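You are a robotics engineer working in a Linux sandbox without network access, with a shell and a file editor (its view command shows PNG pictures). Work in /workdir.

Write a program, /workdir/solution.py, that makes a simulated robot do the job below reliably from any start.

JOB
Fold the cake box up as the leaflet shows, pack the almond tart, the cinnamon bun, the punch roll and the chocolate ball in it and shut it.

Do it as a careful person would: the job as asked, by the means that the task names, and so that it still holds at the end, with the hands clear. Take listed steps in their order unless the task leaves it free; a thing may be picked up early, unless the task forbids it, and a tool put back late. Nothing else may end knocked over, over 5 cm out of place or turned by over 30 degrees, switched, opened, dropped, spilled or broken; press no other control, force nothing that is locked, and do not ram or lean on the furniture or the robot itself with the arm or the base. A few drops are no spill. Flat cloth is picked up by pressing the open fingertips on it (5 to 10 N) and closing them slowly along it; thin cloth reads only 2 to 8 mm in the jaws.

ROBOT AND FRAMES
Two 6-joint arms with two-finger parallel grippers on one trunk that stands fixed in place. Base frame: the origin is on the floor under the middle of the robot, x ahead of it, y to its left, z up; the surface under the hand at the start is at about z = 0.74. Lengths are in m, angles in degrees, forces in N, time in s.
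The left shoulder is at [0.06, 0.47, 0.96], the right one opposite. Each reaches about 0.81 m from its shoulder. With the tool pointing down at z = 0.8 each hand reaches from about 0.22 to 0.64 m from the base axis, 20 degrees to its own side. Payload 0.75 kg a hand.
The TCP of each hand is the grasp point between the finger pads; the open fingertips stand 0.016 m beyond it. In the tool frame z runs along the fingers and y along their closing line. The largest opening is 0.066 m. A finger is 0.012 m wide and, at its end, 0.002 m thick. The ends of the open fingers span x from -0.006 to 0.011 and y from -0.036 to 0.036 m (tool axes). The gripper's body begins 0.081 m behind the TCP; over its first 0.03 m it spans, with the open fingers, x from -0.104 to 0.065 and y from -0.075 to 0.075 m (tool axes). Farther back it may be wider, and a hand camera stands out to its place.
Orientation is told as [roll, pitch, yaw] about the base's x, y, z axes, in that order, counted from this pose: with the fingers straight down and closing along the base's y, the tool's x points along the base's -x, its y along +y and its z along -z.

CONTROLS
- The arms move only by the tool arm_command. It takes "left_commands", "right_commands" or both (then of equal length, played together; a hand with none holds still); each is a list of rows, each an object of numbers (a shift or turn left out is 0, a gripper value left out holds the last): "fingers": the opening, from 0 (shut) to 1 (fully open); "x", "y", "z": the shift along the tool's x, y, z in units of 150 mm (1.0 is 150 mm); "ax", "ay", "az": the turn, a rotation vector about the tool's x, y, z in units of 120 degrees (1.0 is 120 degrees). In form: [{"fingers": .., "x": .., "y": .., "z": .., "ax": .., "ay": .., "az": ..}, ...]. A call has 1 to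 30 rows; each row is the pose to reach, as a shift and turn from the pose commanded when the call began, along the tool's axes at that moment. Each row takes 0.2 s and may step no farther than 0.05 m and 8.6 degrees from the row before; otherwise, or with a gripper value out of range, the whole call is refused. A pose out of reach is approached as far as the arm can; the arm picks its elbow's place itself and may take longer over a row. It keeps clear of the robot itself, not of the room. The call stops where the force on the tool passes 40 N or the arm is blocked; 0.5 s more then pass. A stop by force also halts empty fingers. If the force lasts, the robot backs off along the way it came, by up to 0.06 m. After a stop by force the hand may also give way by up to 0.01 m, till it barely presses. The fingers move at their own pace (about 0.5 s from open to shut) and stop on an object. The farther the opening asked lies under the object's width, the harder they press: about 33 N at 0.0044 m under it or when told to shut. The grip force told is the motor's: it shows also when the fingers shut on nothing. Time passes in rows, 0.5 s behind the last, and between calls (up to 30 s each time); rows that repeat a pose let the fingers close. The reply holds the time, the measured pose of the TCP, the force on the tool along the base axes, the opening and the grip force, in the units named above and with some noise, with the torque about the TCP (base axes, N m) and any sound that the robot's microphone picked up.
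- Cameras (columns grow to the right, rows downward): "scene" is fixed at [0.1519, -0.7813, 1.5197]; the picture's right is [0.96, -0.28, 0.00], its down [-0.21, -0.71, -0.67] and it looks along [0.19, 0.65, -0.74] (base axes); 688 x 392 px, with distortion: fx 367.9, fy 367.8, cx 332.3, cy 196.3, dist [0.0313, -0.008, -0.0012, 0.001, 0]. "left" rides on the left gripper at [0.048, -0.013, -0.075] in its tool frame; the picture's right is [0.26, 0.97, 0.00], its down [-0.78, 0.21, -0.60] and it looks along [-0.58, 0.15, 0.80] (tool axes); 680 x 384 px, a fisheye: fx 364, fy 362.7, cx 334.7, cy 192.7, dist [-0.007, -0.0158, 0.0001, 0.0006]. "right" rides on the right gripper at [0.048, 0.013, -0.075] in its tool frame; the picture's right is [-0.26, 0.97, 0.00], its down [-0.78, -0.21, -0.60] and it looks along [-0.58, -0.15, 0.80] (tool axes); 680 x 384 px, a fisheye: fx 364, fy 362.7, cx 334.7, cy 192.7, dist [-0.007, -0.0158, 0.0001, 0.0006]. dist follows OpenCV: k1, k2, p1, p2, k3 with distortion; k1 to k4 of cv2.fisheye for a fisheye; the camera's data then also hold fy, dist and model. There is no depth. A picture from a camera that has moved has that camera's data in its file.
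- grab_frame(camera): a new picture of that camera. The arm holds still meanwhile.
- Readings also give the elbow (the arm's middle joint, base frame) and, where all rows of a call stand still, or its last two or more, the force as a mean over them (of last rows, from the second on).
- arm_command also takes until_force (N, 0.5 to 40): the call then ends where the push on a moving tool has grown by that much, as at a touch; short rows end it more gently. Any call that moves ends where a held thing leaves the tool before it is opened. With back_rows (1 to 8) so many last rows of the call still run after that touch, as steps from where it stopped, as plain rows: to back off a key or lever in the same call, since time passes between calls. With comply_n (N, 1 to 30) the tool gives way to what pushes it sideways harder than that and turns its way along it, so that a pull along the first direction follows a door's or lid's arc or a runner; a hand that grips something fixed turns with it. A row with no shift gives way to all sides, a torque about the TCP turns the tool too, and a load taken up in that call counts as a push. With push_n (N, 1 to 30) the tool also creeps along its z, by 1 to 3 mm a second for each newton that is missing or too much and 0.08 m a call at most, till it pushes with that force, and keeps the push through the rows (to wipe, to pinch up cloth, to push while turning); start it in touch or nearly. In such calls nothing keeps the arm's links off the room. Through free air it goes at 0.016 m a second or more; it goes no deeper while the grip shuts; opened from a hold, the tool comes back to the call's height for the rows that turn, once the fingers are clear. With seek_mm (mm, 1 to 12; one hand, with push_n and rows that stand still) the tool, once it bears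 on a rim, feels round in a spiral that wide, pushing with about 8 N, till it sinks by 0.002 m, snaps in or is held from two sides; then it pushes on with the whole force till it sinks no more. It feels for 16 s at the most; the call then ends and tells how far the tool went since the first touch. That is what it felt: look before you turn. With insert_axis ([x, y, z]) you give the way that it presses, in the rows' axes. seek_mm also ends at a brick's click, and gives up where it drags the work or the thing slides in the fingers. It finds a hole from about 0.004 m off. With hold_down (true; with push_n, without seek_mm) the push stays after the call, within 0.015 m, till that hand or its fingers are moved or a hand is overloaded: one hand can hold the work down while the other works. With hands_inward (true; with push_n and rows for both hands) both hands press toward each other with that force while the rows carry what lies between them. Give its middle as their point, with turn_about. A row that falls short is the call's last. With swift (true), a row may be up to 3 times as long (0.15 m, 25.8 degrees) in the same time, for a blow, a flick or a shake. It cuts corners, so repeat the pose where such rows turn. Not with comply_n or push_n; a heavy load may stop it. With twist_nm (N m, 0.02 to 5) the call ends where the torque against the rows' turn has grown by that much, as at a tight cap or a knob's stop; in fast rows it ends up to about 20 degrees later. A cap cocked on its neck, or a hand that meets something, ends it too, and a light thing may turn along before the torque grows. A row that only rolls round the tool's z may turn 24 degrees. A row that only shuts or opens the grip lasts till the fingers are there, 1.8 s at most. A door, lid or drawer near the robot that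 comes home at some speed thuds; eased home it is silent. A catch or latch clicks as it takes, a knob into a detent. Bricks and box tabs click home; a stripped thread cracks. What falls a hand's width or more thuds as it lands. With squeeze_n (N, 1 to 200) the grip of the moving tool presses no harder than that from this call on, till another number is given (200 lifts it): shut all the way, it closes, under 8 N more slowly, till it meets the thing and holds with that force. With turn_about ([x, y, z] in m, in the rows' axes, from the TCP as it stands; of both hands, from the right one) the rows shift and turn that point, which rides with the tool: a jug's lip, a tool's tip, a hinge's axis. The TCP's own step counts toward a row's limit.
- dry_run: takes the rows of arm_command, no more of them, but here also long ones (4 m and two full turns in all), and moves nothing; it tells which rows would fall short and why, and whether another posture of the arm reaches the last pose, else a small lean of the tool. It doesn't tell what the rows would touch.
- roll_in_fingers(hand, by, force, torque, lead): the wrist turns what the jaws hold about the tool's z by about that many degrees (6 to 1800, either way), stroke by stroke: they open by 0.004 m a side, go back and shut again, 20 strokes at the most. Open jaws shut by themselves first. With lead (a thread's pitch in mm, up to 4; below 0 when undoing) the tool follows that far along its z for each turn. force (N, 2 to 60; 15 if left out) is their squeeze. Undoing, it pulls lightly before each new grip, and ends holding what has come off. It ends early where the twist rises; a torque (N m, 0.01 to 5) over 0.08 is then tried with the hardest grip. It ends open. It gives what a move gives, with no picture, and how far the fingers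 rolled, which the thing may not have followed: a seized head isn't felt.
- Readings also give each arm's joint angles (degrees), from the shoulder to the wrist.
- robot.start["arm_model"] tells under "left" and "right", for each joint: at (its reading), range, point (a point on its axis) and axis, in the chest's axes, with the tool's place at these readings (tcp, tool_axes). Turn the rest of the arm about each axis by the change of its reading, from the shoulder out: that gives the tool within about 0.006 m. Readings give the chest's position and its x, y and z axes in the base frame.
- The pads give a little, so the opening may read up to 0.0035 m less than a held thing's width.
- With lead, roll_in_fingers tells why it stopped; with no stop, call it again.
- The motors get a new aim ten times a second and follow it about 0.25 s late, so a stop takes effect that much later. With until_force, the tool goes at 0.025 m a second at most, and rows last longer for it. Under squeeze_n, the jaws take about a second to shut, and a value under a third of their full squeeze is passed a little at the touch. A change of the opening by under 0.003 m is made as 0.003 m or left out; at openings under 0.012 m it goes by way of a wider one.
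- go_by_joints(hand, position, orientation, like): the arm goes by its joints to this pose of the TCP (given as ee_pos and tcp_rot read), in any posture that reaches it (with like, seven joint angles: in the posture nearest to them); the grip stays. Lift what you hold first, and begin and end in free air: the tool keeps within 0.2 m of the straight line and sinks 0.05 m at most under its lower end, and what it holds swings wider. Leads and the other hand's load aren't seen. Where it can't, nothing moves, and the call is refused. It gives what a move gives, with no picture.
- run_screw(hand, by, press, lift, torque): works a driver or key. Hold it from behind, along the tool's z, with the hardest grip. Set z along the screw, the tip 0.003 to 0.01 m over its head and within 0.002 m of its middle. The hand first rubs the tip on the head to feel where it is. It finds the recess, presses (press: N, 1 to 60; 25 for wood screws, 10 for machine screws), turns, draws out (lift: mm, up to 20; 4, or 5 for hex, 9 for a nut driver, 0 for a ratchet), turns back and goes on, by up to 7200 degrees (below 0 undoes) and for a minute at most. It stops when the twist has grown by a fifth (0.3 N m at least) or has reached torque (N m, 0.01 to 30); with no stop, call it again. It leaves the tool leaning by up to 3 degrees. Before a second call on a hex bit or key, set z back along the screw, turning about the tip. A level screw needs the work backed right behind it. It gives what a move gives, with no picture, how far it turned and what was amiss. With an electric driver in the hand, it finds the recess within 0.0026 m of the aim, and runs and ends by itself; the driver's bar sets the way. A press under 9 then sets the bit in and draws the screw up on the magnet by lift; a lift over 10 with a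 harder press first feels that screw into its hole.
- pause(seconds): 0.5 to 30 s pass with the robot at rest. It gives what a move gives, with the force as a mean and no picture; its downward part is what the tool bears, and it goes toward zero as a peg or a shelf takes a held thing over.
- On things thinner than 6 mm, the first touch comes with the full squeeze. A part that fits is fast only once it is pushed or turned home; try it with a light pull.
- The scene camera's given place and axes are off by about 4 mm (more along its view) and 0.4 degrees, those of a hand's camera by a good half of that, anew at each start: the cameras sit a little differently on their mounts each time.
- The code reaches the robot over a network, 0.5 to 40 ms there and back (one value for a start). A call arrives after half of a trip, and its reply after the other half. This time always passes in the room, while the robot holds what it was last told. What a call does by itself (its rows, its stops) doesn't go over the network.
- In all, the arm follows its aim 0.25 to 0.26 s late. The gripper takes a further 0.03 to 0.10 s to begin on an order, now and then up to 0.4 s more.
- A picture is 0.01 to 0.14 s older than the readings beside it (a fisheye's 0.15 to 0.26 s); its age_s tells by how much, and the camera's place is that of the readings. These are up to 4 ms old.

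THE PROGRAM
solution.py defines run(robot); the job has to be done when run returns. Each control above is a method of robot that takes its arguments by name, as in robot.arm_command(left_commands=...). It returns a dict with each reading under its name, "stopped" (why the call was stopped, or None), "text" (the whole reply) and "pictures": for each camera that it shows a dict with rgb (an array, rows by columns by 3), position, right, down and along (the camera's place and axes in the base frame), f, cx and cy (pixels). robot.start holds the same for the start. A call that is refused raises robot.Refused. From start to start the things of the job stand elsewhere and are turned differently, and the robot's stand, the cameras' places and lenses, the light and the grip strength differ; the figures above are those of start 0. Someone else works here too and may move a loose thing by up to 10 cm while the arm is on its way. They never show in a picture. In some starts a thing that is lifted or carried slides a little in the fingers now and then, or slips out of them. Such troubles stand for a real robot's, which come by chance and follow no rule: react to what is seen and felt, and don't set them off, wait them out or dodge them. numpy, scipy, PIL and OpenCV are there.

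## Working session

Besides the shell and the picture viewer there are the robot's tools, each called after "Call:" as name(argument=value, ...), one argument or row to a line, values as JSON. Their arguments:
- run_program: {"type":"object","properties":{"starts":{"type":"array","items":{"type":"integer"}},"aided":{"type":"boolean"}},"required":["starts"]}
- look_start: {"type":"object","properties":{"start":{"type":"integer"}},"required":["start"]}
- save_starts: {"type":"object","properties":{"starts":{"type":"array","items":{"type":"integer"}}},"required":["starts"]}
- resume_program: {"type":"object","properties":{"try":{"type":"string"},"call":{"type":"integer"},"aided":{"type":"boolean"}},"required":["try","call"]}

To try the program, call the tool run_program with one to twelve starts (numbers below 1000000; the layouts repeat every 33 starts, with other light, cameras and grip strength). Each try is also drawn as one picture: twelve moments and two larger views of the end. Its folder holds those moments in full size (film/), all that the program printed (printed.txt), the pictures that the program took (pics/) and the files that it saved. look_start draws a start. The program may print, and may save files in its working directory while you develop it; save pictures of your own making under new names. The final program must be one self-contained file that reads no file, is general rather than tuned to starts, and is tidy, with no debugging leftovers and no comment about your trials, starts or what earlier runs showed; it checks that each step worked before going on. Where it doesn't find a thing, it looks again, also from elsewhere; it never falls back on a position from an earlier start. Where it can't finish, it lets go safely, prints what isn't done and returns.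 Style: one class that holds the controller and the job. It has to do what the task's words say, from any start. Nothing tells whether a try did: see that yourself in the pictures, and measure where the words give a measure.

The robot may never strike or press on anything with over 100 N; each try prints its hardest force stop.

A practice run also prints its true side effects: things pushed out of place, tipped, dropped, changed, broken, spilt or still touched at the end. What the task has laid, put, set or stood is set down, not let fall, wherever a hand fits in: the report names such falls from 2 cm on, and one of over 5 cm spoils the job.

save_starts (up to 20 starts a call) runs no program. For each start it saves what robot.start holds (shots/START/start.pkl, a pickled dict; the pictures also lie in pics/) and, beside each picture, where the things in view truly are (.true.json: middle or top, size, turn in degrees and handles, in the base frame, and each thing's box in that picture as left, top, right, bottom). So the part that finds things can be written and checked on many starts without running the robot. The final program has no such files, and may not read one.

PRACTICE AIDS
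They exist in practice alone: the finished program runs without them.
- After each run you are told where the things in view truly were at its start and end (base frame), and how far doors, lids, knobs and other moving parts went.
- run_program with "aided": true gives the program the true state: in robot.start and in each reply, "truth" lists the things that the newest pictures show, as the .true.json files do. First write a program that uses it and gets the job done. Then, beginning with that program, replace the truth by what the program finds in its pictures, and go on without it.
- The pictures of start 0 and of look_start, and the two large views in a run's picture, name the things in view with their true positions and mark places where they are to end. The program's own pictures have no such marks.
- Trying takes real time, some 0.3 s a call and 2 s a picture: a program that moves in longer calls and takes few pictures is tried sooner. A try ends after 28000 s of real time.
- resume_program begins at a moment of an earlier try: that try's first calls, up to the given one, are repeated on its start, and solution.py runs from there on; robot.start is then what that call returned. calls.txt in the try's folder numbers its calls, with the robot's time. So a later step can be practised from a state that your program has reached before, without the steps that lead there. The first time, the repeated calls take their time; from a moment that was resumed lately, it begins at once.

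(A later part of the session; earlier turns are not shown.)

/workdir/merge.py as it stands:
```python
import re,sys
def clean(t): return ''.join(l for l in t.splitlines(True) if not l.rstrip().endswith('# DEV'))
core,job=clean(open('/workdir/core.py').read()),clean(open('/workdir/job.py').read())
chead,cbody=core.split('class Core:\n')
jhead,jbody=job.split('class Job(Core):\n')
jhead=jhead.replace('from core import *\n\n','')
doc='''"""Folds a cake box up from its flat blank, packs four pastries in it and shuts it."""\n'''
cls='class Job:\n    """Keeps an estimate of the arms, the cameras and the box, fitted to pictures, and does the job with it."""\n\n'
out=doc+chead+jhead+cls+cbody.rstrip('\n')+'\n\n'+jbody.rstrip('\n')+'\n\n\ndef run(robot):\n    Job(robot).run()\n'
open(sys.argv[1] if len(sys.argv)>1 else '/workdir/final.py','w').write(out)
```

```bash
cd /workdir && wc -l core.py job.py dev.py merge.py && cat core.py
```

```text
   670 core.py
  1118 job.py
   110 dev.py
    10 merge.py
  1908 total
import re
from contextlib import suppress

import cv2
import numpy as np
from scipy.ndimage import map_coordinates
from scipy.spatial.transform import Rotation

# Lengths are in millimetres and angles in degrees, except in calls to the robot.
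TABLE = 740.0
HANDS = ('left', 'right')
SIDE = {'right': 1, 'left': -1}
DOWN = np.diag([-1.0, 1.0, -1.0])
EX, EY, EZ = np.eye(3)
SHOULDER = {hand: np.array([60.0, -470.0 * s, 960.0]) for hand, s in SIDE.items()}

# The arm: upper arm (forward, up), forearm, wrist to TCP.
UPPER, FORE, HAND = np.array([59.6, 0.0, 300.0]), 300.0, 199.7
TIP = np.array([3.7, 0.0, 16.0])
# Silhouette lines of the finger nearer to the hand camera and of the farther one.
FINGER_LINES = np.array([
    [[[9, 4.4, 14], [14, 18.1, -14]], [[7, -0.2, 16], [1.5, -0.25, 16]], [[-1.45, 0, 14], [-3.95, 0, -14]]],
    [[[9, 5.6, 14], [14, 20.5, -14]], [[7, -0.25, 16], [1.5, -0.25, 16]], [[-1.15, 0, 14], [-7.0, 0, -14]]]])


class Trouble(Exception):
    """A step could not be done."""


class Stopped(Trouble):
    """A move was cut short."""


def mirrored(half):
    return half + [(-x, y) for x, y in half[::-1]]


def blank():
    """The panels of the box: name -> (parent, point on the crease, crease axis, outline), lying flat.

    The origin is the middle of the floor; y runs towards the lid and x towards the right side.
    """
    panels = {
        'floor': (None, (0, 0), (1, 0), mirrored([(83.5, -87.1), (83.5, 87.1)])),
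        'front': ('floor', (0, -87.1), (-1, 0), mirrored([(84.3, -139.2), (84.3, -87.1)])),
        'top': ('front', (0, -139.2), (-1, 0), mirrored([(81.3, -143.9), (82.5, -139.2)])),
        'inner': ('top', (0, -143.9), (-1, 0), mirrored(
            [(29.5, -194.5), (30.5, -196.2), (62, -196.2), (63, -194.5), (78.5, -194.5), (81.3, -143.9)])),
        'back': ('floor', (0, 87.1), (1, 0), mirrored([(83, 87.1), (83, 139.3)])),
        'lid': ('back', (0, 139.3), (1, 0), mirrored([(80.3, 139.3), (80.3, 307)])),
        'flap': ('lid', (0, 307), (1, 0), mirrored([(75, 307), (64, 352.4)])),
    }
    for s, tag in ((1, '+'), (-1, '-')):
        for name, parent, point, axis, outline in (
                ('side', 'floor', (83.5, 0), (0, -s), [(83.5, -84.7), (135.6, -84.7), (135.6, 84.7), (83.5, 84.7)]),
                ('ear', 'side' + tag, (110, -84.7), (-1, 0),
                 [(86, -144.4), (124.5, -144.4), (134.5, -126), (134.5, -84.7), (86, -84.7)]),
                ('heel', 'side' + tag, (110, 84.7), (1, 0),
                 [(86.3, 84.7), (134.5, 84.7), (134.5, 122.5), (124.3, 142), (86.3, 142)]),
                ('wing', 'lid', (80.3, 222), (0, -s),
                 [(80.3, 143.8), (88, 146.5), (96, 152), (110.3, 168), (124.3, 192), (124.3, 284.6), (80.3, 302)])):
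            panels[name + tag] = (parent, (s * point[0], point[1]), axis, [(s * x, y) for x, y in outline][::s])
    return panels


PANELS = blank()
NAMES = list(PANELS)
MAP_CORNER, MAP_SHAPE, MAP_STEP = np.array([200.0, -100.0]), (54, 58), 10.0
SLOTS = [[(s * 28, -84), (s * 28, -80.3), (s * 64.5, -80.3), (s * 64.5, -84)][::s] for s in (1, -1)]

# Layout of the estimated state: for each arm its joint offsets, base shift and camera mount;
# the scene camera's mount; the box's place (x, y, yaw) and its creases; the error of one picture.
ARM = {'left': 0, 'right': 15}
SCENE, BOX, SHOT, SIZE = 30, 36, 53, 59
CREASE = {name: BOX + 2 + i for i, name in enumerate(NAMES) if i}


def turn(axis, angle=None):
    """Rotation matrix about a unit axis, or of a rotation vector."""
    axis = np.asarray(axis, float)
    return cv2.Rodrigues(np.radians(axis if angle is None else axis * angle))[0]


def turn_vector(R):
    return Rotation.from_matrix(R).as_rotvec(degrees=True)


def unit(v):
    v = np.asarray(v, float)
    return v / (np.linalg.norm(v, axis=-1, keepdims=True) + 1e-12)


def wrap(angle):
    return (angle + 180) % 360 - 180


def chain(hand, q):
    """TCP, tool axes and the (point, axis) of each joint at joint angles q."""
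    s = SIDE[hand]
    shoulder = SHOULDER[hand]
    A = turn(EZ, s * q[0])
    elbow = shoulder + A @ turn(EY, q[1]) @ UPPER
    F = A @ turn(EY, q[1] + q[2])
    wrist = elbow + FORE * F[:, 2]
    G = F @ turn(EZ, s * q[3])
    R = G @ turn(EY, q[4]) @ turn(EZ, s * q[5])
    joints = [(shoulder, s * EZ), (shoulder, A[:, 1]), (elbow, A[:, 1]),
              (wrist, s * F[:, 2]), (wrist, G[:, 1]), (wrist, s * R[:, 2])]
    return wrist + HAND * R[:, 2], R, joints


def solve(hand, p, R, like=None):
    """Joint angles of a tool pose, in the wrist posture nearest to `like`; None out of reach."""
    s = SIDE[hand]
    w = p - HAND * R[:, 2] - SHOULDER[hand]
    d, upper = np.linalg.norm(w), np.linalg.norm(UPPER)
    if not 60 < d < upper + FORE:
        return None
    heading, slope = np.degrees([np.arctan2(w[1], w[0]), np.arctan2(np.hypot(w[0], w[1]), w[2])])
    lift = slope - np.degrees(np.arccos((upper ** 2 + d * d - FORE ** 2) / (2 * upper * d))
                              + np.arctan2(UPPER[0], UPPER[2]))
    fore = slope + np.degrees(np.arccos((FORE ** 2 + d * d - upper ** 2) / (2 * FORE * d)))
    M = (turn(EZ, heading) @ turn(EY, fore)).T @ R
    bend, roll = np.degrees([np.arccos(np.clip(M[2, 2], -1, 1)), np.arctan2(M[1, 2], M[0, 2])])
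    if abs(roll) > 145 if like is None else abs(wrap(s * roll - like[3])) > 90:
        bend, roll = -bend, wrap(roll + 180)
    N = (turn(EZ, roll) @ turn(EY, bend)).T @ M
    return np.array([s * heading, lift, fore - lift, s * roll, bend, s * np.degrees(np.arctan2(N[1, 0], N[0, 0]))])


def stretch(hand, p, R=DOWN):
    """How far the wrist is from the shoulder at a tool pose, or when the tool points down at a place on the table."""
    return np.linalg.norm(np.r_[p, TABLE + 20][:3] - HAND * R[:, 2] - SHOULDER[hand])


def servo_error(hand, q, press=0.0):
    """How far each joint sags past its command while the tool presses down, and how far friction holds it back."""
    p, R, joints = chain(hand, q)
    shoulder, elbow, wrist = joints[0][0], joints[2][0], joints[3][0]
    weights = [(shoulder + 0.65 * (elbow - shoulder), 8.8, 1), (elbow + 0.6 * (wrist - elbow), 8.3, 2),
               (wrist + R @ [-8, 0, 90], 7.4, 5), (p + R @ TIP, -press, 5)]
    load = np.array([sum(w * (a[1] * (c[0] - o[0]) - a[0] * (c[1] - o[1])) for c, w, k in weights if k >= j) / 1000
                     for j, (o, a) in enumerate(joints)])
    return load * [0, 0.152, 0.145, 0.85, 0.8, 0], np.array([0.24, 0.3 + 0.055 * abs(load[1]), 0.46, 0.15, 0.1, 0.38])


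def project(lens, position, axes, points):
    """Pixels of points for a camera at `position` whose `axes` are its right, down and along."""
    x, y, z = np.moveaxis((points - position) @ axes, -1, 0)
    k = lens['dist']
    if lens['model'] == 'fisheye':
        r = np.hypot(x, y) + 1e-9
        t = np.arctan2(r, z)
        scale = t * np.polyval([k[3], k[2], k[1], k[0], 1], t * t) / r
        u, v, unseen = x * scale, y * scale, t > 1.35
    else:
        x, y = x / np.maximum(z, 1), y / np.maximum(z, 1)
        r = x * x + y * y
        scale = np.polyval([k[4], k[1], k[0], 1], r)
        u = x * scale + 2 * k[2] * x * y + k[3] * (r + 2 * x * x)
        v = y * scale + 2 * k[3] * x * y + k[2] * (r + 2 * y * y)
        unseen = r > 2.5
    pixels = np.stack([u * lens['f'] + lens['cx'], v * lens['fy'] + lens['cy']], -1)
    pixels[unseen] = -1000
    return pixels


def panel_frames(x):
    """For each panel the rotation and shift that take its flat coordinates to the base frame."""
    frames = {'floor': (turn(EZ, x[BOX + 2]), np.array([x[BOX], x[BOX + 1], TABLE + 1]))}
    for name in NAMES[1:]:
        parent, point, axis, _ = PANELS[name]
        R, t = frames[parent]
        folded = R @ turn([*axis, 0], x[CREASE[name]])
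        frames[name] = folded, t + (R - folded) @ [*point, 0]
    return frames


def inside(outline, points):
    a = np.asarray(outline, float)
    b = np.roll(a, -1, 0)
    x, y = points[:, :1], points[:, 1:2]
    spans = (a[:, 1] > y) != (b[:, 1] > y)
    return (spans & (x < a[:, 0] + (y - a[:, 1]) * (b[:, 0] - a[:, 0]) / (b[:, 1] - a[:, 1] + 1e-9))).sum(1) % 2 == 1


def first_hit(frames, origin, points):
    """Distance along the rays from origin through the points to the nearest card, and that panel's index."""
    rays = unit(points - origin)
    depth, which = np.full(len(rays), np.inf), np.full(len(rays), -1)
    for i, name in enumerate(NAMES):
        R, t = frames[name]
        o, d = (origin - t) @ R, rays @ R
        s = -o[2] / np.where(abs(d[:, 2]) < 1e-9, 1e-9, d[:, 2])
        at = o[:2] + s[:, None] * d[:, :2]
        hit = (s > 0) & (s < depth) & inside(PANELS[name][3], at)
        if not i:
            hit &= ~inside(SLOTS[0], at) & ~inside(SLOTS[1], at)
        depth[hit], which[hit] = s[hit], i
    return depth, which


def edge_samples(step=5.0):
    """Points along all panel edges: panel index, flat place, direction and inward normal."""
    index, place, along = [], [], []
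    for i, outline in list(enumerate(p[3] for p in PANELS.values())) + [(0, s) for s in SLOTS]:
        corners = np.array(outline, float)
        for a, b in zip(corners, np.roll(corners, -1, 0)):
            length = np.linalg.norm(b - a)
            count = int((length - 3) / step)
            for k in range(count):
                index.append(i)
                place.append([*(a + unit(b - a) * (1.5 + (length - 3) * (k + 0.5) / count)), 0])
                along.append([*unit(b - a), 0])
    return np.array(index), np.array(place), np.array(along), np.cross(EZ, along)


EDGE_PANEL, EDGE_PLACE, EDGE_ALONG, EDGE_INWARD = edge_samples()


def ramp(values, low, high):
    return np.clip((values - low) / (high - low), 0, 1).astype(np.float32)


def filled(image, size):
    """The image with all hollows narrower than `size` filled up."""
    return cv2.morphologyEx(np.float32(image), cv2.MORPH_CLOSE, np.ones((size, size)))


def pastry_looks(name, u, v):
    """The height of a pastry's outline, and (colour, weight, region) of what is seen at places (u, v) around it."""
    r, oval, side = np.hypot(u, v), np.hypot(u / 27.5, v / 19.5), abs(v) < 10
    return {
        'almond tart': (21, [('crust', 1.4, abs(oval - 1) < 0.06), ('crust', -1.8, oval < 0.8), ('dark', -2, oval < 0.8),
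                             ('green', -2, oval < 0.8), ('orange', -1, oval < 0.8)]),
        'cinnamon bun': (17, [('swirled', 0.7, r < 25), ('orange', 0.35, r < 25), ('orange', -1, abs(r - 34) < 4)]),
        'punch roll': (17, [('green', 0.8, side & (abs(u) < 19)), ('dark', 0.2, side & (abs(abs(u) - 27) < 5)),
                            ('green', -1, (abs(abs(v) - 19) < 4) & (abs(u) < 25))]),
        'chocolate ball': (12, [('speckled', 1.1, r < 16), ('speckled', -1, abs(r - 28) < 4), ('orange', -0.6, r < 16)]),
    }[name]


class Core:
    def __init__(self, robot):
        self.robot = robot
        self.reading = robot.start
        self.x = np.zeros(SIZE)
        arm = [1, 0.7, 0.7, 3, 3, 4, 6, 6, 4, 0.9, 0.9, 3.4, 0.25, 0.25, 0.25]
        self.P = np.diag(np.square(arm * 2 + [4, 4, 10, 0.5, 0.5, 0.5] + [15, 15, 3] + [0.01] * 14 + [1] * 6))
        self.goal = {hand: self.joints(hand) for hand in HANDS}
        self.aim = {hand: q - servo_error(hand, q)[0] for hand, q in self.goal.items()}
        self.way = {hand: np.zeros(6) for hand in HANDS}
        self.press = {hand: 0.0 for hand in HANDS}
        self.gap = {hand: 66.0 for hand in HANDS}
        self.merit = self.clicks = 0
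        self.places, self.doubted = {}, np.zeros(2)
        self.pale, self.table = np.zeros(MAP_SHAPE, np.uint8), np.zeros((1, 2), np.float32)
        self.layout = None
        self.calls = 0  # DEV

    # ---- where the hands and cameras truly are

    def joints(self, hand):
        r = self.reading
        R = Rotation.from_euler('xyz', r[hand + '_tcp_rot'], degrees=True).as_matrix() @ DOWN
        told = np.delete(r[hand + '_joint angles'], 2)
        q = solve(hand, 1000 * np.array(r[hand + '_ee_pos']), R, told)
        return told if q is None or abs(q - told).max() > 0.5 else q

    def tool(self, hand, q=None, x=None):
        x = (self.x if x is None else x)[ARM[hand]:]
        p, R, _ = chain(hand, (self.joints(hand) if q is None else q) + x[:6])
        return p + x[6:9], R

    def joints_for(self, hand, p, R, like=None):
        x = self.x[ARM[hand]:]
        q = solve(hand, p - x[6:9], R, like)
        return None if q is None else q - x[:6]

    def opening(self, hand):
        return 1000 * self.reading[hand + '_opening']

    @staticmethod
    def mount(hand, x):
        """Place and axes of a hand's camera in its tool frame."""
        s, x = SIDE[hand], x[ARM[hand]:]
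        axes = np.array([[-0.2560 * s, -0.7757, -0.5768], [0.9667, -0.2054 * s, -0.1527 * s], [0, -0.5967, 0.8025]])
        return np.array([48, 12.45 * s, -74.6]) + axes @ x[9:12], axes @ turn(x[12:15])

    def camera(self, shot, x=None):
        x = self.x if x is None else x
        if shot['name'] == 'scene':
            axes = np.c_[shot['right'], shot['down'], shot['along']]
            return 1000 * np.array(shot['position']) + axes @ x[SCENE:SCENE + 3], axes @ turn(x[SCENE + 3:SCENE + 6])
        p, R = self.tool(shot['name'], shot['joints'], x)
        place, axes = self.mount(shot['name'], x)
        return p + R @ place + x[SHOT:SHOT + 3], turn(x[SHOT + 3:SHOT + 6]) @ R @ axes

    def call(self, control, **arguments):
        self.calls += 1  # DEV
        try:
            reply = getattr(self.robot, control)(**arguments)
        except self.robot.Refused as refusal:
            self.log('REFUSED', control, refusal)  # DEV
            raise Stopped(str(refusal)) from refusal
        if 'time' in reply:
            self.reading = reply
        self.clicks += ''.join(re.findall('heard:.*', reply['text'])).count('click')
        self.reply = reply if control != 'dry_run' else self.reply  # DEV
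        return reply

    def photo(self, name):
        if name != 'scene':
            self.call('pause', seconds=0.5)
        shot = dict(self.call('grab_frame', camera=name)['pictures'][name], name=name)
        if name != 'scene':
            shot['joints'], shot['opening'] = self.joints(name), self.opening(name)
        self.x[SHOT:] = 0
        self.P[SHOT:], self.P[:, SHOT:] = 0, 0
        self.P[SHOT:, SHOT:] = np.diag(np.square([0.5] * 3 + [0.12] * 3))
        return shot

    # ---- fitting the model to pictures

    def fit(self, shot, find_edges, rounds=7, free=None):
        """Updates the state from the edges in one picture; returns the share of the expected edges that agree.

        find_edges(x) gives a function from a state to pixels, the edges' normals there, and a search along those.
        """
        x, P = self.x.copy(), self.P.copy()
        information = np.linalg.inv(self.P)
        for k in range(rounds):
            spread = P + self.P * 0.3 ** k
< truncated lines 340-432 >
            depth_out, behind = first_hit(frames, eye, points - gap)
            far_out = first_hit(frames, eye, points - 2.2 * gap)[1]
            uv = project(shot, eye, axes, points)
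            seen = (own == EDGE_PANEL) & (abs(facing) > 0.1) & (uv > 3).all(1) & (uv < [width_ - 4, height - 4]).all(1)
            outline = (behind < 0) & (far_out < 0)
            # In front of flat card an upright panel shows as darker.
            level = np.array([abs(frames[n][0][2, 2]) for n in NAMES])
            overlap = (behind >= 0) & (far_out == behind) & (depth_out > distance + 8) & (level[behind] > level[EDGE_PANEL] + 0.4)
            use = seen & (outline | overlap) & np.isin(EDGE_PANEL, [NAMES.index(n) for n in panels])
            panel, place, outline = EDGE_PANEL[use], place[use], outline[use]
            normal = unit(project(shot, eye, axes, points[use] + 0.1 * along[use]) - uv[use]) @ [[0, -1], [1, 0]]
            normal *= np.sign(((project(shot, eye, axes, (points + gap)[use]) - uv[use]) * normal).sum(1))[:, None]

            def pixels(state):
                moved = panel_frames(state)
                turned = np.array([moved[n][0] for n in NAMES])[panel]
                at = np.einsum('nij,nj->ni', turned, place) + np.array([moved[n][1] for n in NAMES])[panel]
                return project(shot, *self.camera(shot, state), at)

            def search(here, width):
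                def rise(image):
                    values = self.profiles(image, here, normal)[1]
                    return values[:, 6:] - values[:, :-6]
                steps, hidden = self.profiles(dark, here, normal, outside=1.0)
                score = np.where(outline[:, None], np.minimum(rise(brown), -rise(blue)), -rise(light))
                score[(hidden[:, 6:] > 0) | (hidden[:, :-6] > 0)] = 0
                clear = hidden[:, abs(steps) < 3].max(1, initial=0) == 0
                return *self.best_step(steps[3:-3], score, width, 0.08), clear * np.where(outline, 1, 0.4)
            return pixels, normal, search
        return find_edges

    def fit_box(self, shot):
        return self.fit(shot, self.box_edges(shot))

    def from_above(self, shot, corner, shape, step, height=0.0):
        """The picture as it falls on a level plane, in rows along x and columns along y; black where unseen."""
        grid = np.moveaxis(np.indices(shape), 0, -1) * step + corner
        uv = project(shot, *self.camera(shot), np.dstack([grid, np.full(shape, TABLE + height)])).astype(np.float32)
        return cv2.remap(shot['rgb'], uv[..., 0], uv[..., 1], cv2.INTER_LINEAR).astype(np.float32)

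    def spot_box(self, shot, reach, yaws, guess):
        """Searches a picture for the box as it is folded; returns its (x, y, yaw) and the share of its area that speaks for it."""
        x, eye, step, half = self.x.copy(), self.camera(shot)[0], 6.0, 75
        x[[CREASE[name] for name in guess]] = list(guess.values())
        corner, size = x[BOX:BOX + 2] - reach - half * step, int(2 * reach / step) + 2 * half + 1
        view = self.from_above(shot, corner, (size, size), step)
        light, brown = view.mean(2), np.log((view[..., 0] + 4) / (view[..., 2] + 4))
        bright = np.percentile(light[light > 0], 95) if light.any() else 1.0
        brown -= np.percentile(brown[light >= min(0.7 * bright, light.max())], 20)
        card = (np.clip((brown - 0.22) / 0.12, -1, 1) * ((light > 0.4 * bright) & (brown < 0.75))).astype(np.float32)
        found = []
        for x[BOX + 2] in yaws:
            shape = np.zeros((2 * half + 1,) * 2, np.uint8)
            for name, (R, t) in panel_frames(x).items():
                rays = np.array(PANELS[name][3]) @ R[:, :2].T + t - eye
                shadow = eye[:2] + rays[:, :2] * (TABLE - eye[2]) / np.minimum(rays[:, 2:], -20) - x[BOX:BOX + 2]
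                cv2.fillPoly(shape, [np.int32((shadow[:, ::-1] / step + half) * 16)], 1, shift=4)
            pattern = 2 * shape.astype(np.float32) - cv2.dilate(shape, np.ones((11, 11)))
            _, score, _, (column, row) = cv2.minMaxLoc(cv2.matchTemplate(card, pattern, cv2.TM_CCORR))
            found.append((np.r_[corner + (np.array([row, column]) + half) * step, x[BOX + 2]], score / abs(pattern).sum()))
        return max(found, key=lambda fit: fit[1])

    def colours(self, shot, corner, shape, step, height):
        """Maps of how well each place on a level plane shows each colour, measured against the pale table."""
        rgb = shot['rgb'][::4, ::4].reshape(-1, 3) + 4.0
        rgb = rgb[rgb.mean(1) > 0.65 * np.percentile(rgb.mean(1), 95)]
        brown = rgb[:, 0] / rgb[:, 2]
        white = np.median(rgb[brown <= np.percentile(brown, 50)], 0)
        view = (self.from_above(shot, corner, shape, step, height) + 4) / white
        red, brown, light = np.log(view[..., 0] / view[..., 1]), np.log(view[..., 0] / view[..., 2]), view.max(2)
        shade = light / np.maximum(filled(light, 31), 0.3)
        low, high = -filled(-shade, 5), filled(shade, 5)
        orange = ramp(brown + filled(-brown, 41), 0.3, 0.55) * ramp(brown, 0.7, 0.95) * ramp(red, 0.2, 0.3) * ramp(light, 0.12, 0.25)
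        return {'orange': filled(orange, 3), 'swirled': filled(orange * ramp(cv2.blur(high - low, (5, 5)), 0.03, 0.08), 3),
                'crust': ramp(red - cv2.erode(np.float32(red), np.ones((5, 5))), 0.08, 0.2) * ramp(light, 0.2, 0.35),
                'green': ramp(red, -0.1, -0.22) * ramp(light, 0.12, 0.25),
                'speckled': ramp((high - low) / (low + 0.1), 0.25, 0.6) * ramp(low, 0.55, 0.4),
                'dark': ramp(shade, 0.5, 0.35)}

    def map_table(self, shot):
        """Adds what a picture shows of the pale table to its outline."""
        rgb = shot['rgb'][::4, ::4].reshape(-1, 3) + 4.0
        white = np.median(rgb[rgb[:, 2] >= np.percentile(rgb[:, 2], 92)], 0)
        view = (self.from_above(shot, MAP_CORNER, MAP_SHAPE, MAP_STEP) + 4) / white
        self.pale |= (view[..., 2] > 0.6) & (view[..., 0] < 1.25 * view[..., 2])
        patches = cv2.findContours(cv2.morphologyEx(self.pale, cv2.MORPH_OPEN, np.ones((3, 3))), cv2.RETR_EXTERNAL, cv2.CHAIN_APPROX_SIMPLE)[0]
        if patches:
            points = MAP_CORNER + MAP_STEP * max(patches, key=cv2.contourArea)[:, 0, ::-1]
            self.table = cv2.convexHull(np.float32(np.vstack([points, self.x[BOX:BOX + 2]])))

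    def on_table(self, point):
        """How far a point lies inside the table's edge."""
        return cv2.pointPolygonTest(self.table, np.float32(point[:2]), True)

    def spot_pastry(self, shot, name, middle, reach):
        """Searches a picture for a pastry around a place; returns its (x, y, yaw) and a score of up to 1."""
        step, half = 1.5, 28
        grid = (np.indices((2 * half + 1,) * 2) - half) * step
        corner, size = middle[:2] - reach - half * step, int(2 * reach / step) + 2 * half + 1
        colours = self.colours(shot, corner, (size, size), step, pastry_looks(name, 0, 0)[0])
        yaws, scores = np.arange(0, 180, 180 if name in ('cinnamon bun', 'chocolate ball') else 12), []
        for yaw in yaws:
            regions = pastry_looks(name, *np.tensordot(turn(EZ, -yaw)[:2, :2], grid, 1))[1]
            score = sum(weight * cv2.matchTemplate(colours[colour], np.float32(region / region.sum()), cv2.TM_CCORR)
                        for colour, weight, region in regions)
            scores.append(cv2.GaussianBlur(score, (0, 0), 0.8))
        scores = np.array(scores)
        best = np.unravel_index(scores.argmax(), scores.shape)
        places = np.moveaxis(np.indices(scores.shape[1:]), 0, -1)
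        weights = np.maximum(scores - scores[best] + 0.1, 0) * (abs(places - best[1:]).max(2) < 6)
        centre = (weights.sum(0)[..., None] * places).sum((0, 1)) / weights.sum()
        yaw = np.angle(weights.sum((1, 2)) @ np.exp(2j * np.radians(yaws)), deg=True) / 2
        return np.r_[corner + (centre + half) * step, yaw], float(scores[best])

    def loosen(self, shift=0.0, yaw=0.0):
        standing = [(i, 1.5) for i in CREASE.values() if abs(self.x[i]) > 8 and self.P[i, i] < 9]
        for i, sigma in [(BOX, shift), (BOX + 1, shift), (BOX + 2, yaw)] + standing:
            self.P[i, i] += sigma ** 2

    def expect(self, name, angle, sigma):
        i = CREASE[name]
        self.x[i] = angle
        self.P[i], self.P[:, i] = 0, 0
        self.P[i, i] = sigma ** 2

    # ---- moving

    def jump(self, hand, q):
        """Goes by the joints to these angles, which also fixes the pose commanded."""
        way = np.sign(q - self.joints(hand))
        sag, friction = servo_error(hand, q)
        aim = q - sag + friction * way
        p, R, _ = chain(hand, aim)
        position, orientation = np.round(p / 1000, 5), Rotation.from_matrix(R @ DOWN).as_euler('xyz', degrees=True)
        stopped = self.call('go_by_joints', hand=hand, position=position.tolist(), orientation=orientation.tolist(),
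                            like=np.insert(q, 2, 0).tolist())['stopped']
        self.aim[hand], self.way[hand], self.goal[hand] = aim, way, q
        if stopped:
            self.note('JUMPSTOP ' + stopped[:150] + str(q) + str(self.joints(hand)), hand)  # DEV
            self.halt([hand], stopped)

    def halt(self, hands, reason):
        """Gives up what the hands were doing."""
        for hand in hands:
            q = self.goal[hand] = self.joints(hand)
            self.aim[hand] = q - servo_error(hand, q)[0]
            self.way[hand], self.press[hand], self.gap[hand] = np.zeros(6), 0.0, self.opening(hand)
        raise Stopped(reason)

    def row(self, hand, aim, opening=None):
        """A row of a command that takes a hand to these joint angles and this opening."""
        (p0, R0, _), (p, R, _) = chain(hand, self.aim[hand]), chain(hand, aim)
        values = [*((p - p0) @ R0 / 150).tolist(), *(turn_vector(R0.T @ R) / 120).tolist()]
        if opening is not None:
            values.append(float(np.clip(opening / 66, 0, 1)))
        return dict(zip(('x', 'y', 'z', 'ax', 'ay', 'az', 'fingers'), values))

    def reaches(self, hand, p, R):
        """Whether a hand can take a pose with some room to spare."""
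        q = self.joints_for(hand, p - 4 * EX, R)
        if q is None or abs(q[5]) > 165 or stretch(hand, p, R) > 585:
            return False
        with suppress(Stopped):
            return 'no clear posture' not in self.call('dry_run', **{hand + '_commands': [self.row(hand, q)]})['text']

    def send(self, plans, again=2, **options):
        """Plays rows of (joint aims, opening in mm or None) for one or both hands."""
        steps = {hand: [] for hand in plans}
        for hand, plan in plans.items():
            last = self.aim[hand]
            for aim, opening in plan:
                (p0, R0, _), (p, R, _) = chain(hand, last), chain(hand, aim)
                parts = int(max(np.linalg.norm(p - p0) / 46, np.linalg.norm(turn_vector(R0.T @ R)) / 8.2)) + 1
                steps[hand] += [(last + (aim - last) * (k + 1) / parts, opening) for k in range(parts)]
                last = aim
        count = max(map(len, steps.values()))
        for first in range(0, count, 30):
            commands = {}
            for hand, plan in steps.items():
                rows = [plan[min(k, len(plan) - 1)] for k in range(first, min(first + 30, count))]
                commands[hand + '_commands'] = [self.row(hand, *row) for row in rows]
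                self.aim[hand] = rows[-1][0]
            reply = self.call('arm_command', **commands, **options)
            stopped = reply['stopped'] or ''.join(re.findall('out of reach.*', reply['text']))
            if not stopped:
                continue
            self.note('STOP ' + stopped[:150], hand)  # DEV
            for hand in plans:
                q = self.joints(hand)
                self.aim[hand] = q - servo_error(hand, q)[0]
            # When card slips in the jaws or they let go of it, the robot drops its command: it is given again.
            row = re.search(r'row (\d+)', stopped)
            if row and again and ('left the tool' in stopped or 'short by 0.0 m' in stopped):
                done = first + int(row.group(1)) - 1
                rest = {hand: plan[min(done, len(plan) - 1):] for hand, plan in steps.items()}
                return self.send(rest, again - 1, **options)
            self.halt(plans, stopped)

    def plan(self, hand, poses, speed=25.0, spin=6.5, press=0.0, jaws=66.0, steady=False):
        """Rows that take the tool through (TCP, axes, opening) poses, making up for sag and friction."""
        q, rows = self.goal[hand], []
        p0, R0 = self.tool(hand, q)
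        way, before, told, pressed = self.way[hand], self.gap[hand], self.gap[hand], self.press[hand]
        for p, R, opening in poses:
            twist = turn_vector(R @ R0.T)
            opening = before if opening is None else opening
            count = int(np.ceil(max(1, np.linalg.norm(p - p0) / speed, np.linalg.norm(twist) / spin,
                                    abs(press - pressed) / 6, abs(opening - before) / jaws)))
            end = self.joints_for(hand, p, R, q)
            if steady and end is not None:
                count = max(count, int(abs(wrap(end - q)).max() / 4) + 1)
            for t in np.arange(1, count + 1) / count:
                new = self.joints_for(hand, p0 + t * (p - p0), turn(twist * t) @ R0, q)
                if new is None:
                    raise Trouble('a place is out of reach')
                way = np.where((abs(new - q) > 0.02) & (not steady), np.sign(new - q), way)
                q = new
                sag, friction = servo_error(hand, q, pressed + t * (press - pressed))
                # The jaws take no step under 3 mm.
                gap = before + t * (opening - before)
                if min(abs(gap - told), abs(gap - opening)) > 3.05 or t == 1:
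                    told = gap
                rows.append((q - sag + friction * way, told))
            p0, R0, before, pressed = p, R, opening, press
        self.goal[hand], self.way[hand], self.press[hand], self.gap[hand] = q, way, press, before
        return rows

    def move(self, hand, poses, speed=25.0, spin=6.5, press=0.0, jaws=66.0, steady=False, wait=0, **options):
        rows = self.plan(hand, poses, speed, spin, press, jaws, steady)
        self.send({hand: rows + rows[-1:] * wait}, **options)

    def trim(self, hand, tolerance=0.7, tries=4):
        """Nudges the joints until the tool has come to its goal."""
        goal = self.goal[hand]
        friction = servo_error(hand, goal)[1]
        for _ in range(tries):
            error = goal - self.joints(hand)
            off = abs(error) * [9, 9, 6, 3.5, 3.5, 1] > 0.6 * tolerance
            if not off.any():
                break
            way = np.where(off, np.sign(error), self.way[hand])
            aim = self.aim[hand] + off * error + 0.8 * friction * (way - self.way[hand])
            self.way[hand] = way
            self.send({hand: [(aim, None)] * 2})
```

```bash
cd /workdir && sed -n 338,434p core.py
```

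```text
            here = pixels(x)
            J = np.zeros((len(here), SIZE))
            for i in free or self.free(shot):
                J[:, i] = ((pixels(x + 0.01 * np.eye(SIZE)[i]) - here) * normal).sum(1) / 0.01
            sigma = np.sqrt(np.einsum('ij,jk,ik->i', J, spread, J))
            offset, found, expected = search(here, np.clip(2.5 * sigma + 2.5, 3, 45))
            step = np.zeros(SIZE)
            for scale in (1, 0.5, 0.25, 0.25):
                noise = np.hypot(0.7, scale * sigma)
                weight = found / (1 + ((offset - J @ step) / noise) ** 2) / (4 * noise ** 2)
                P = np.linalg.inv(information + J.T @ (J * weight[:, None]))
                step = P @ (J.T @ (weight * offset) - information @ (x - self.x))
            x = x + step
        self.x, self.P = x, (P + P.T) / 2
        self.debug = here, normal, offset, found  # DEV
        agrees = found & (abs(offset - J @ step) < 1.5)
        self.merit = expected @ np.where(agrees, 2, -2)
        return float(expected @ agrees / max(expected.sum(), 20))

    def free(self, shot):
        own = range(SCENE, BOX) if shot['name'] == 'scene' else \
            [*range(ARM[shot['name']], ARM[shot['name']] + 15), *range(SHOT, SIZE)]
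        return [*own, *(i for i in range(BOX, SHOT) if self.P[i, i] > 0.001)]

    @staticmethod
    def profiles(image, pixels, normal, reach=48, outside=0.0):
        steps = np.arange(-reach, reach + 0.1, 0.5)
        at = pixels[:, None] + normal[:, None] * steps[:, None]
        return steps, map_coordinates(image, [at[..., 1], at[..., 0]], order=1, cval=outside)

    @staticmethod
    def best_step(steps, score, width, least):
        """The strongest peak of each row of scores within the width, preferring near ones."""
        peak = (score[:, 1:-1] >= score[:, :-2]) & (score[:, 1:-1] > score[:, 2:]) & (score[:, :-2] > 0) & (score[:, 2:] > 0)
        near = np.clip(1 - 0.5 * (steps[1:-1] / width[:, None]) ** 2, 0, 1) * (abs(steps[1:-1]) <= width[:, None])
        rated = np.where(peak & (score[:, 1:-1] > least), np.minimum(score[:, 1:-1], 6 * least) * near + 0.01 * score[:, 1:-1] * (near > 0), 0)
        k, i = rated.argmax(1) + 1, np.arange(len(score))
        a, b, c = score[i, k - 1], score[i, k], score[i, k + 1]
        return steps[k] + np.clip(0.25 * (a - c) / np.minimum(a - 2 * b + c, -1e-9), -0.5, 0.5), rated.max(1) > 0

    def fit_fingers(self, shot):
        hand = shot['name']
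        points, along, core = [], [], []
        for s, lines in zip((SIDE[hand], -SIDE[hand]), FINGER_LINES):
            pad = np.array([0, s * shot['opening'] / 2, 0])
            for a, b in lines * [1, s, 1]:
                for t in np.linspace(0, 1, 10 if abs(a[2] - b[2]) else 5):
                    points.append(pad + a + t * (b - a))
                    along.append(unit(b - a))
                    core.append(pad + [4, 0.5 * s, 0])
        points, along, core = np.array(points), np.array(along), np.array(core)
        grey = cv2.GaussianBlur(shot['rgb'].astype(np.float32).mean(2), (0, 0), 0.7)

        def find_edges(x):
            def pixels(state, at=points):
                return project(shot, *self.mount(hand, state), at)
            normal = unit(pixels(x, points + 0.1 * along) - pixels(x)) @ [[0, -1], [1, 0]]
            normal *= -np.sign(((pixels(x, core) - pixels(x)) * normal).sum(1))[:, None]

            def search(here, width):
                steps, values = self.profiles(grey, here, normal)
                rise = (values[:, 4:] - values[:, :-4]) * (values[:, :-4] < 0.6 * values[:, 4:])
                return *self.best_step(steps[2:-2], rise, width, 20), np.ones(len(here))
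            return pixels, normal, search
        return self.fit(shot, find_edges)

    def box_edges(self, shot):
        rgb = cv2.GaussianBlur(shot['rgb'].astype(np.float32), (0, 0), 0.8)
        brown, blue = (0.73 * rgb[..., 0] - rgb[..., 2]) / 120, rgb[..., 2] / 120
        light, bright = np.log(rgb.mean(2) + 8), rgb.max(2)
        dark = cv2.erode((bright < 0.27 * np.percentile(bright, 90)).astype(np.float32), np.ones((3, 3)))
        dark = cv2.dilate(dark, np.ones((7, 7)))
        height, width_ = bright.shape

        def find_edges(x, panels=NAMES):
            frames = panel_frames(x)
            eye, axes = self.camera(shot, x)
            R = np.array([frames[n][0] for n in NAMES])[EDGE_PANEL]
            shift = np.array([frames[n][1] for n in NAMES])[EDGE_PANEL]
            points = np.einsum('nij,nj->ni', R, EDGE_PLACE) + shift
            along, inward = np.einsum('nij,nj->ni', R, EDGE_ALONG), np.einsum('nij,nj->ni', R, EDGE_INWARD)
            ray, distance = unit(points - eye), np.linalg.norm(points - eye, axis=1)
            across = unit(np.cross(ray, along))
            facing = (across * inward).sum(1)
            across *= np.sign(facing)[:, None]
            # The silhouette is the edge of whichever face of the card lies farther out.
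            place = EDGE_PLACE - 0.8 * np.sign((across * R[:, :, 2]).sum(1))[:, None] * EZ
            gap = across * (distance * 1.6 / shot['f'])[:, None]
            depth_in, own = first_hit(frames, eye, points + gap)
            depth_out, behind = first_hit(frames, eye, points - gap)
            far_out = first_hit(frames, eye, points - 2.2 * gap)[1]
            uv = project(shot, eye, axes, points)
            seen = (own == EDGE_PANEL) & (abs(facing) > 0.1) & (uv > 3).all(1) & (uv < [width_ - 4, height - 4]).all(1)
            outline = (behind < 0) & (far_out < 0)
            # In front of flat card an upright panel shows as darker.
            level = np.array([abs(frames[n][0][2, 2]) for n in NAMES])
            overlap = (behind >= 0) & (far_out == behind) & (depth_out > distance + 8) & (level[behind] > level[EDGE_PANEL] + 0.4)
```

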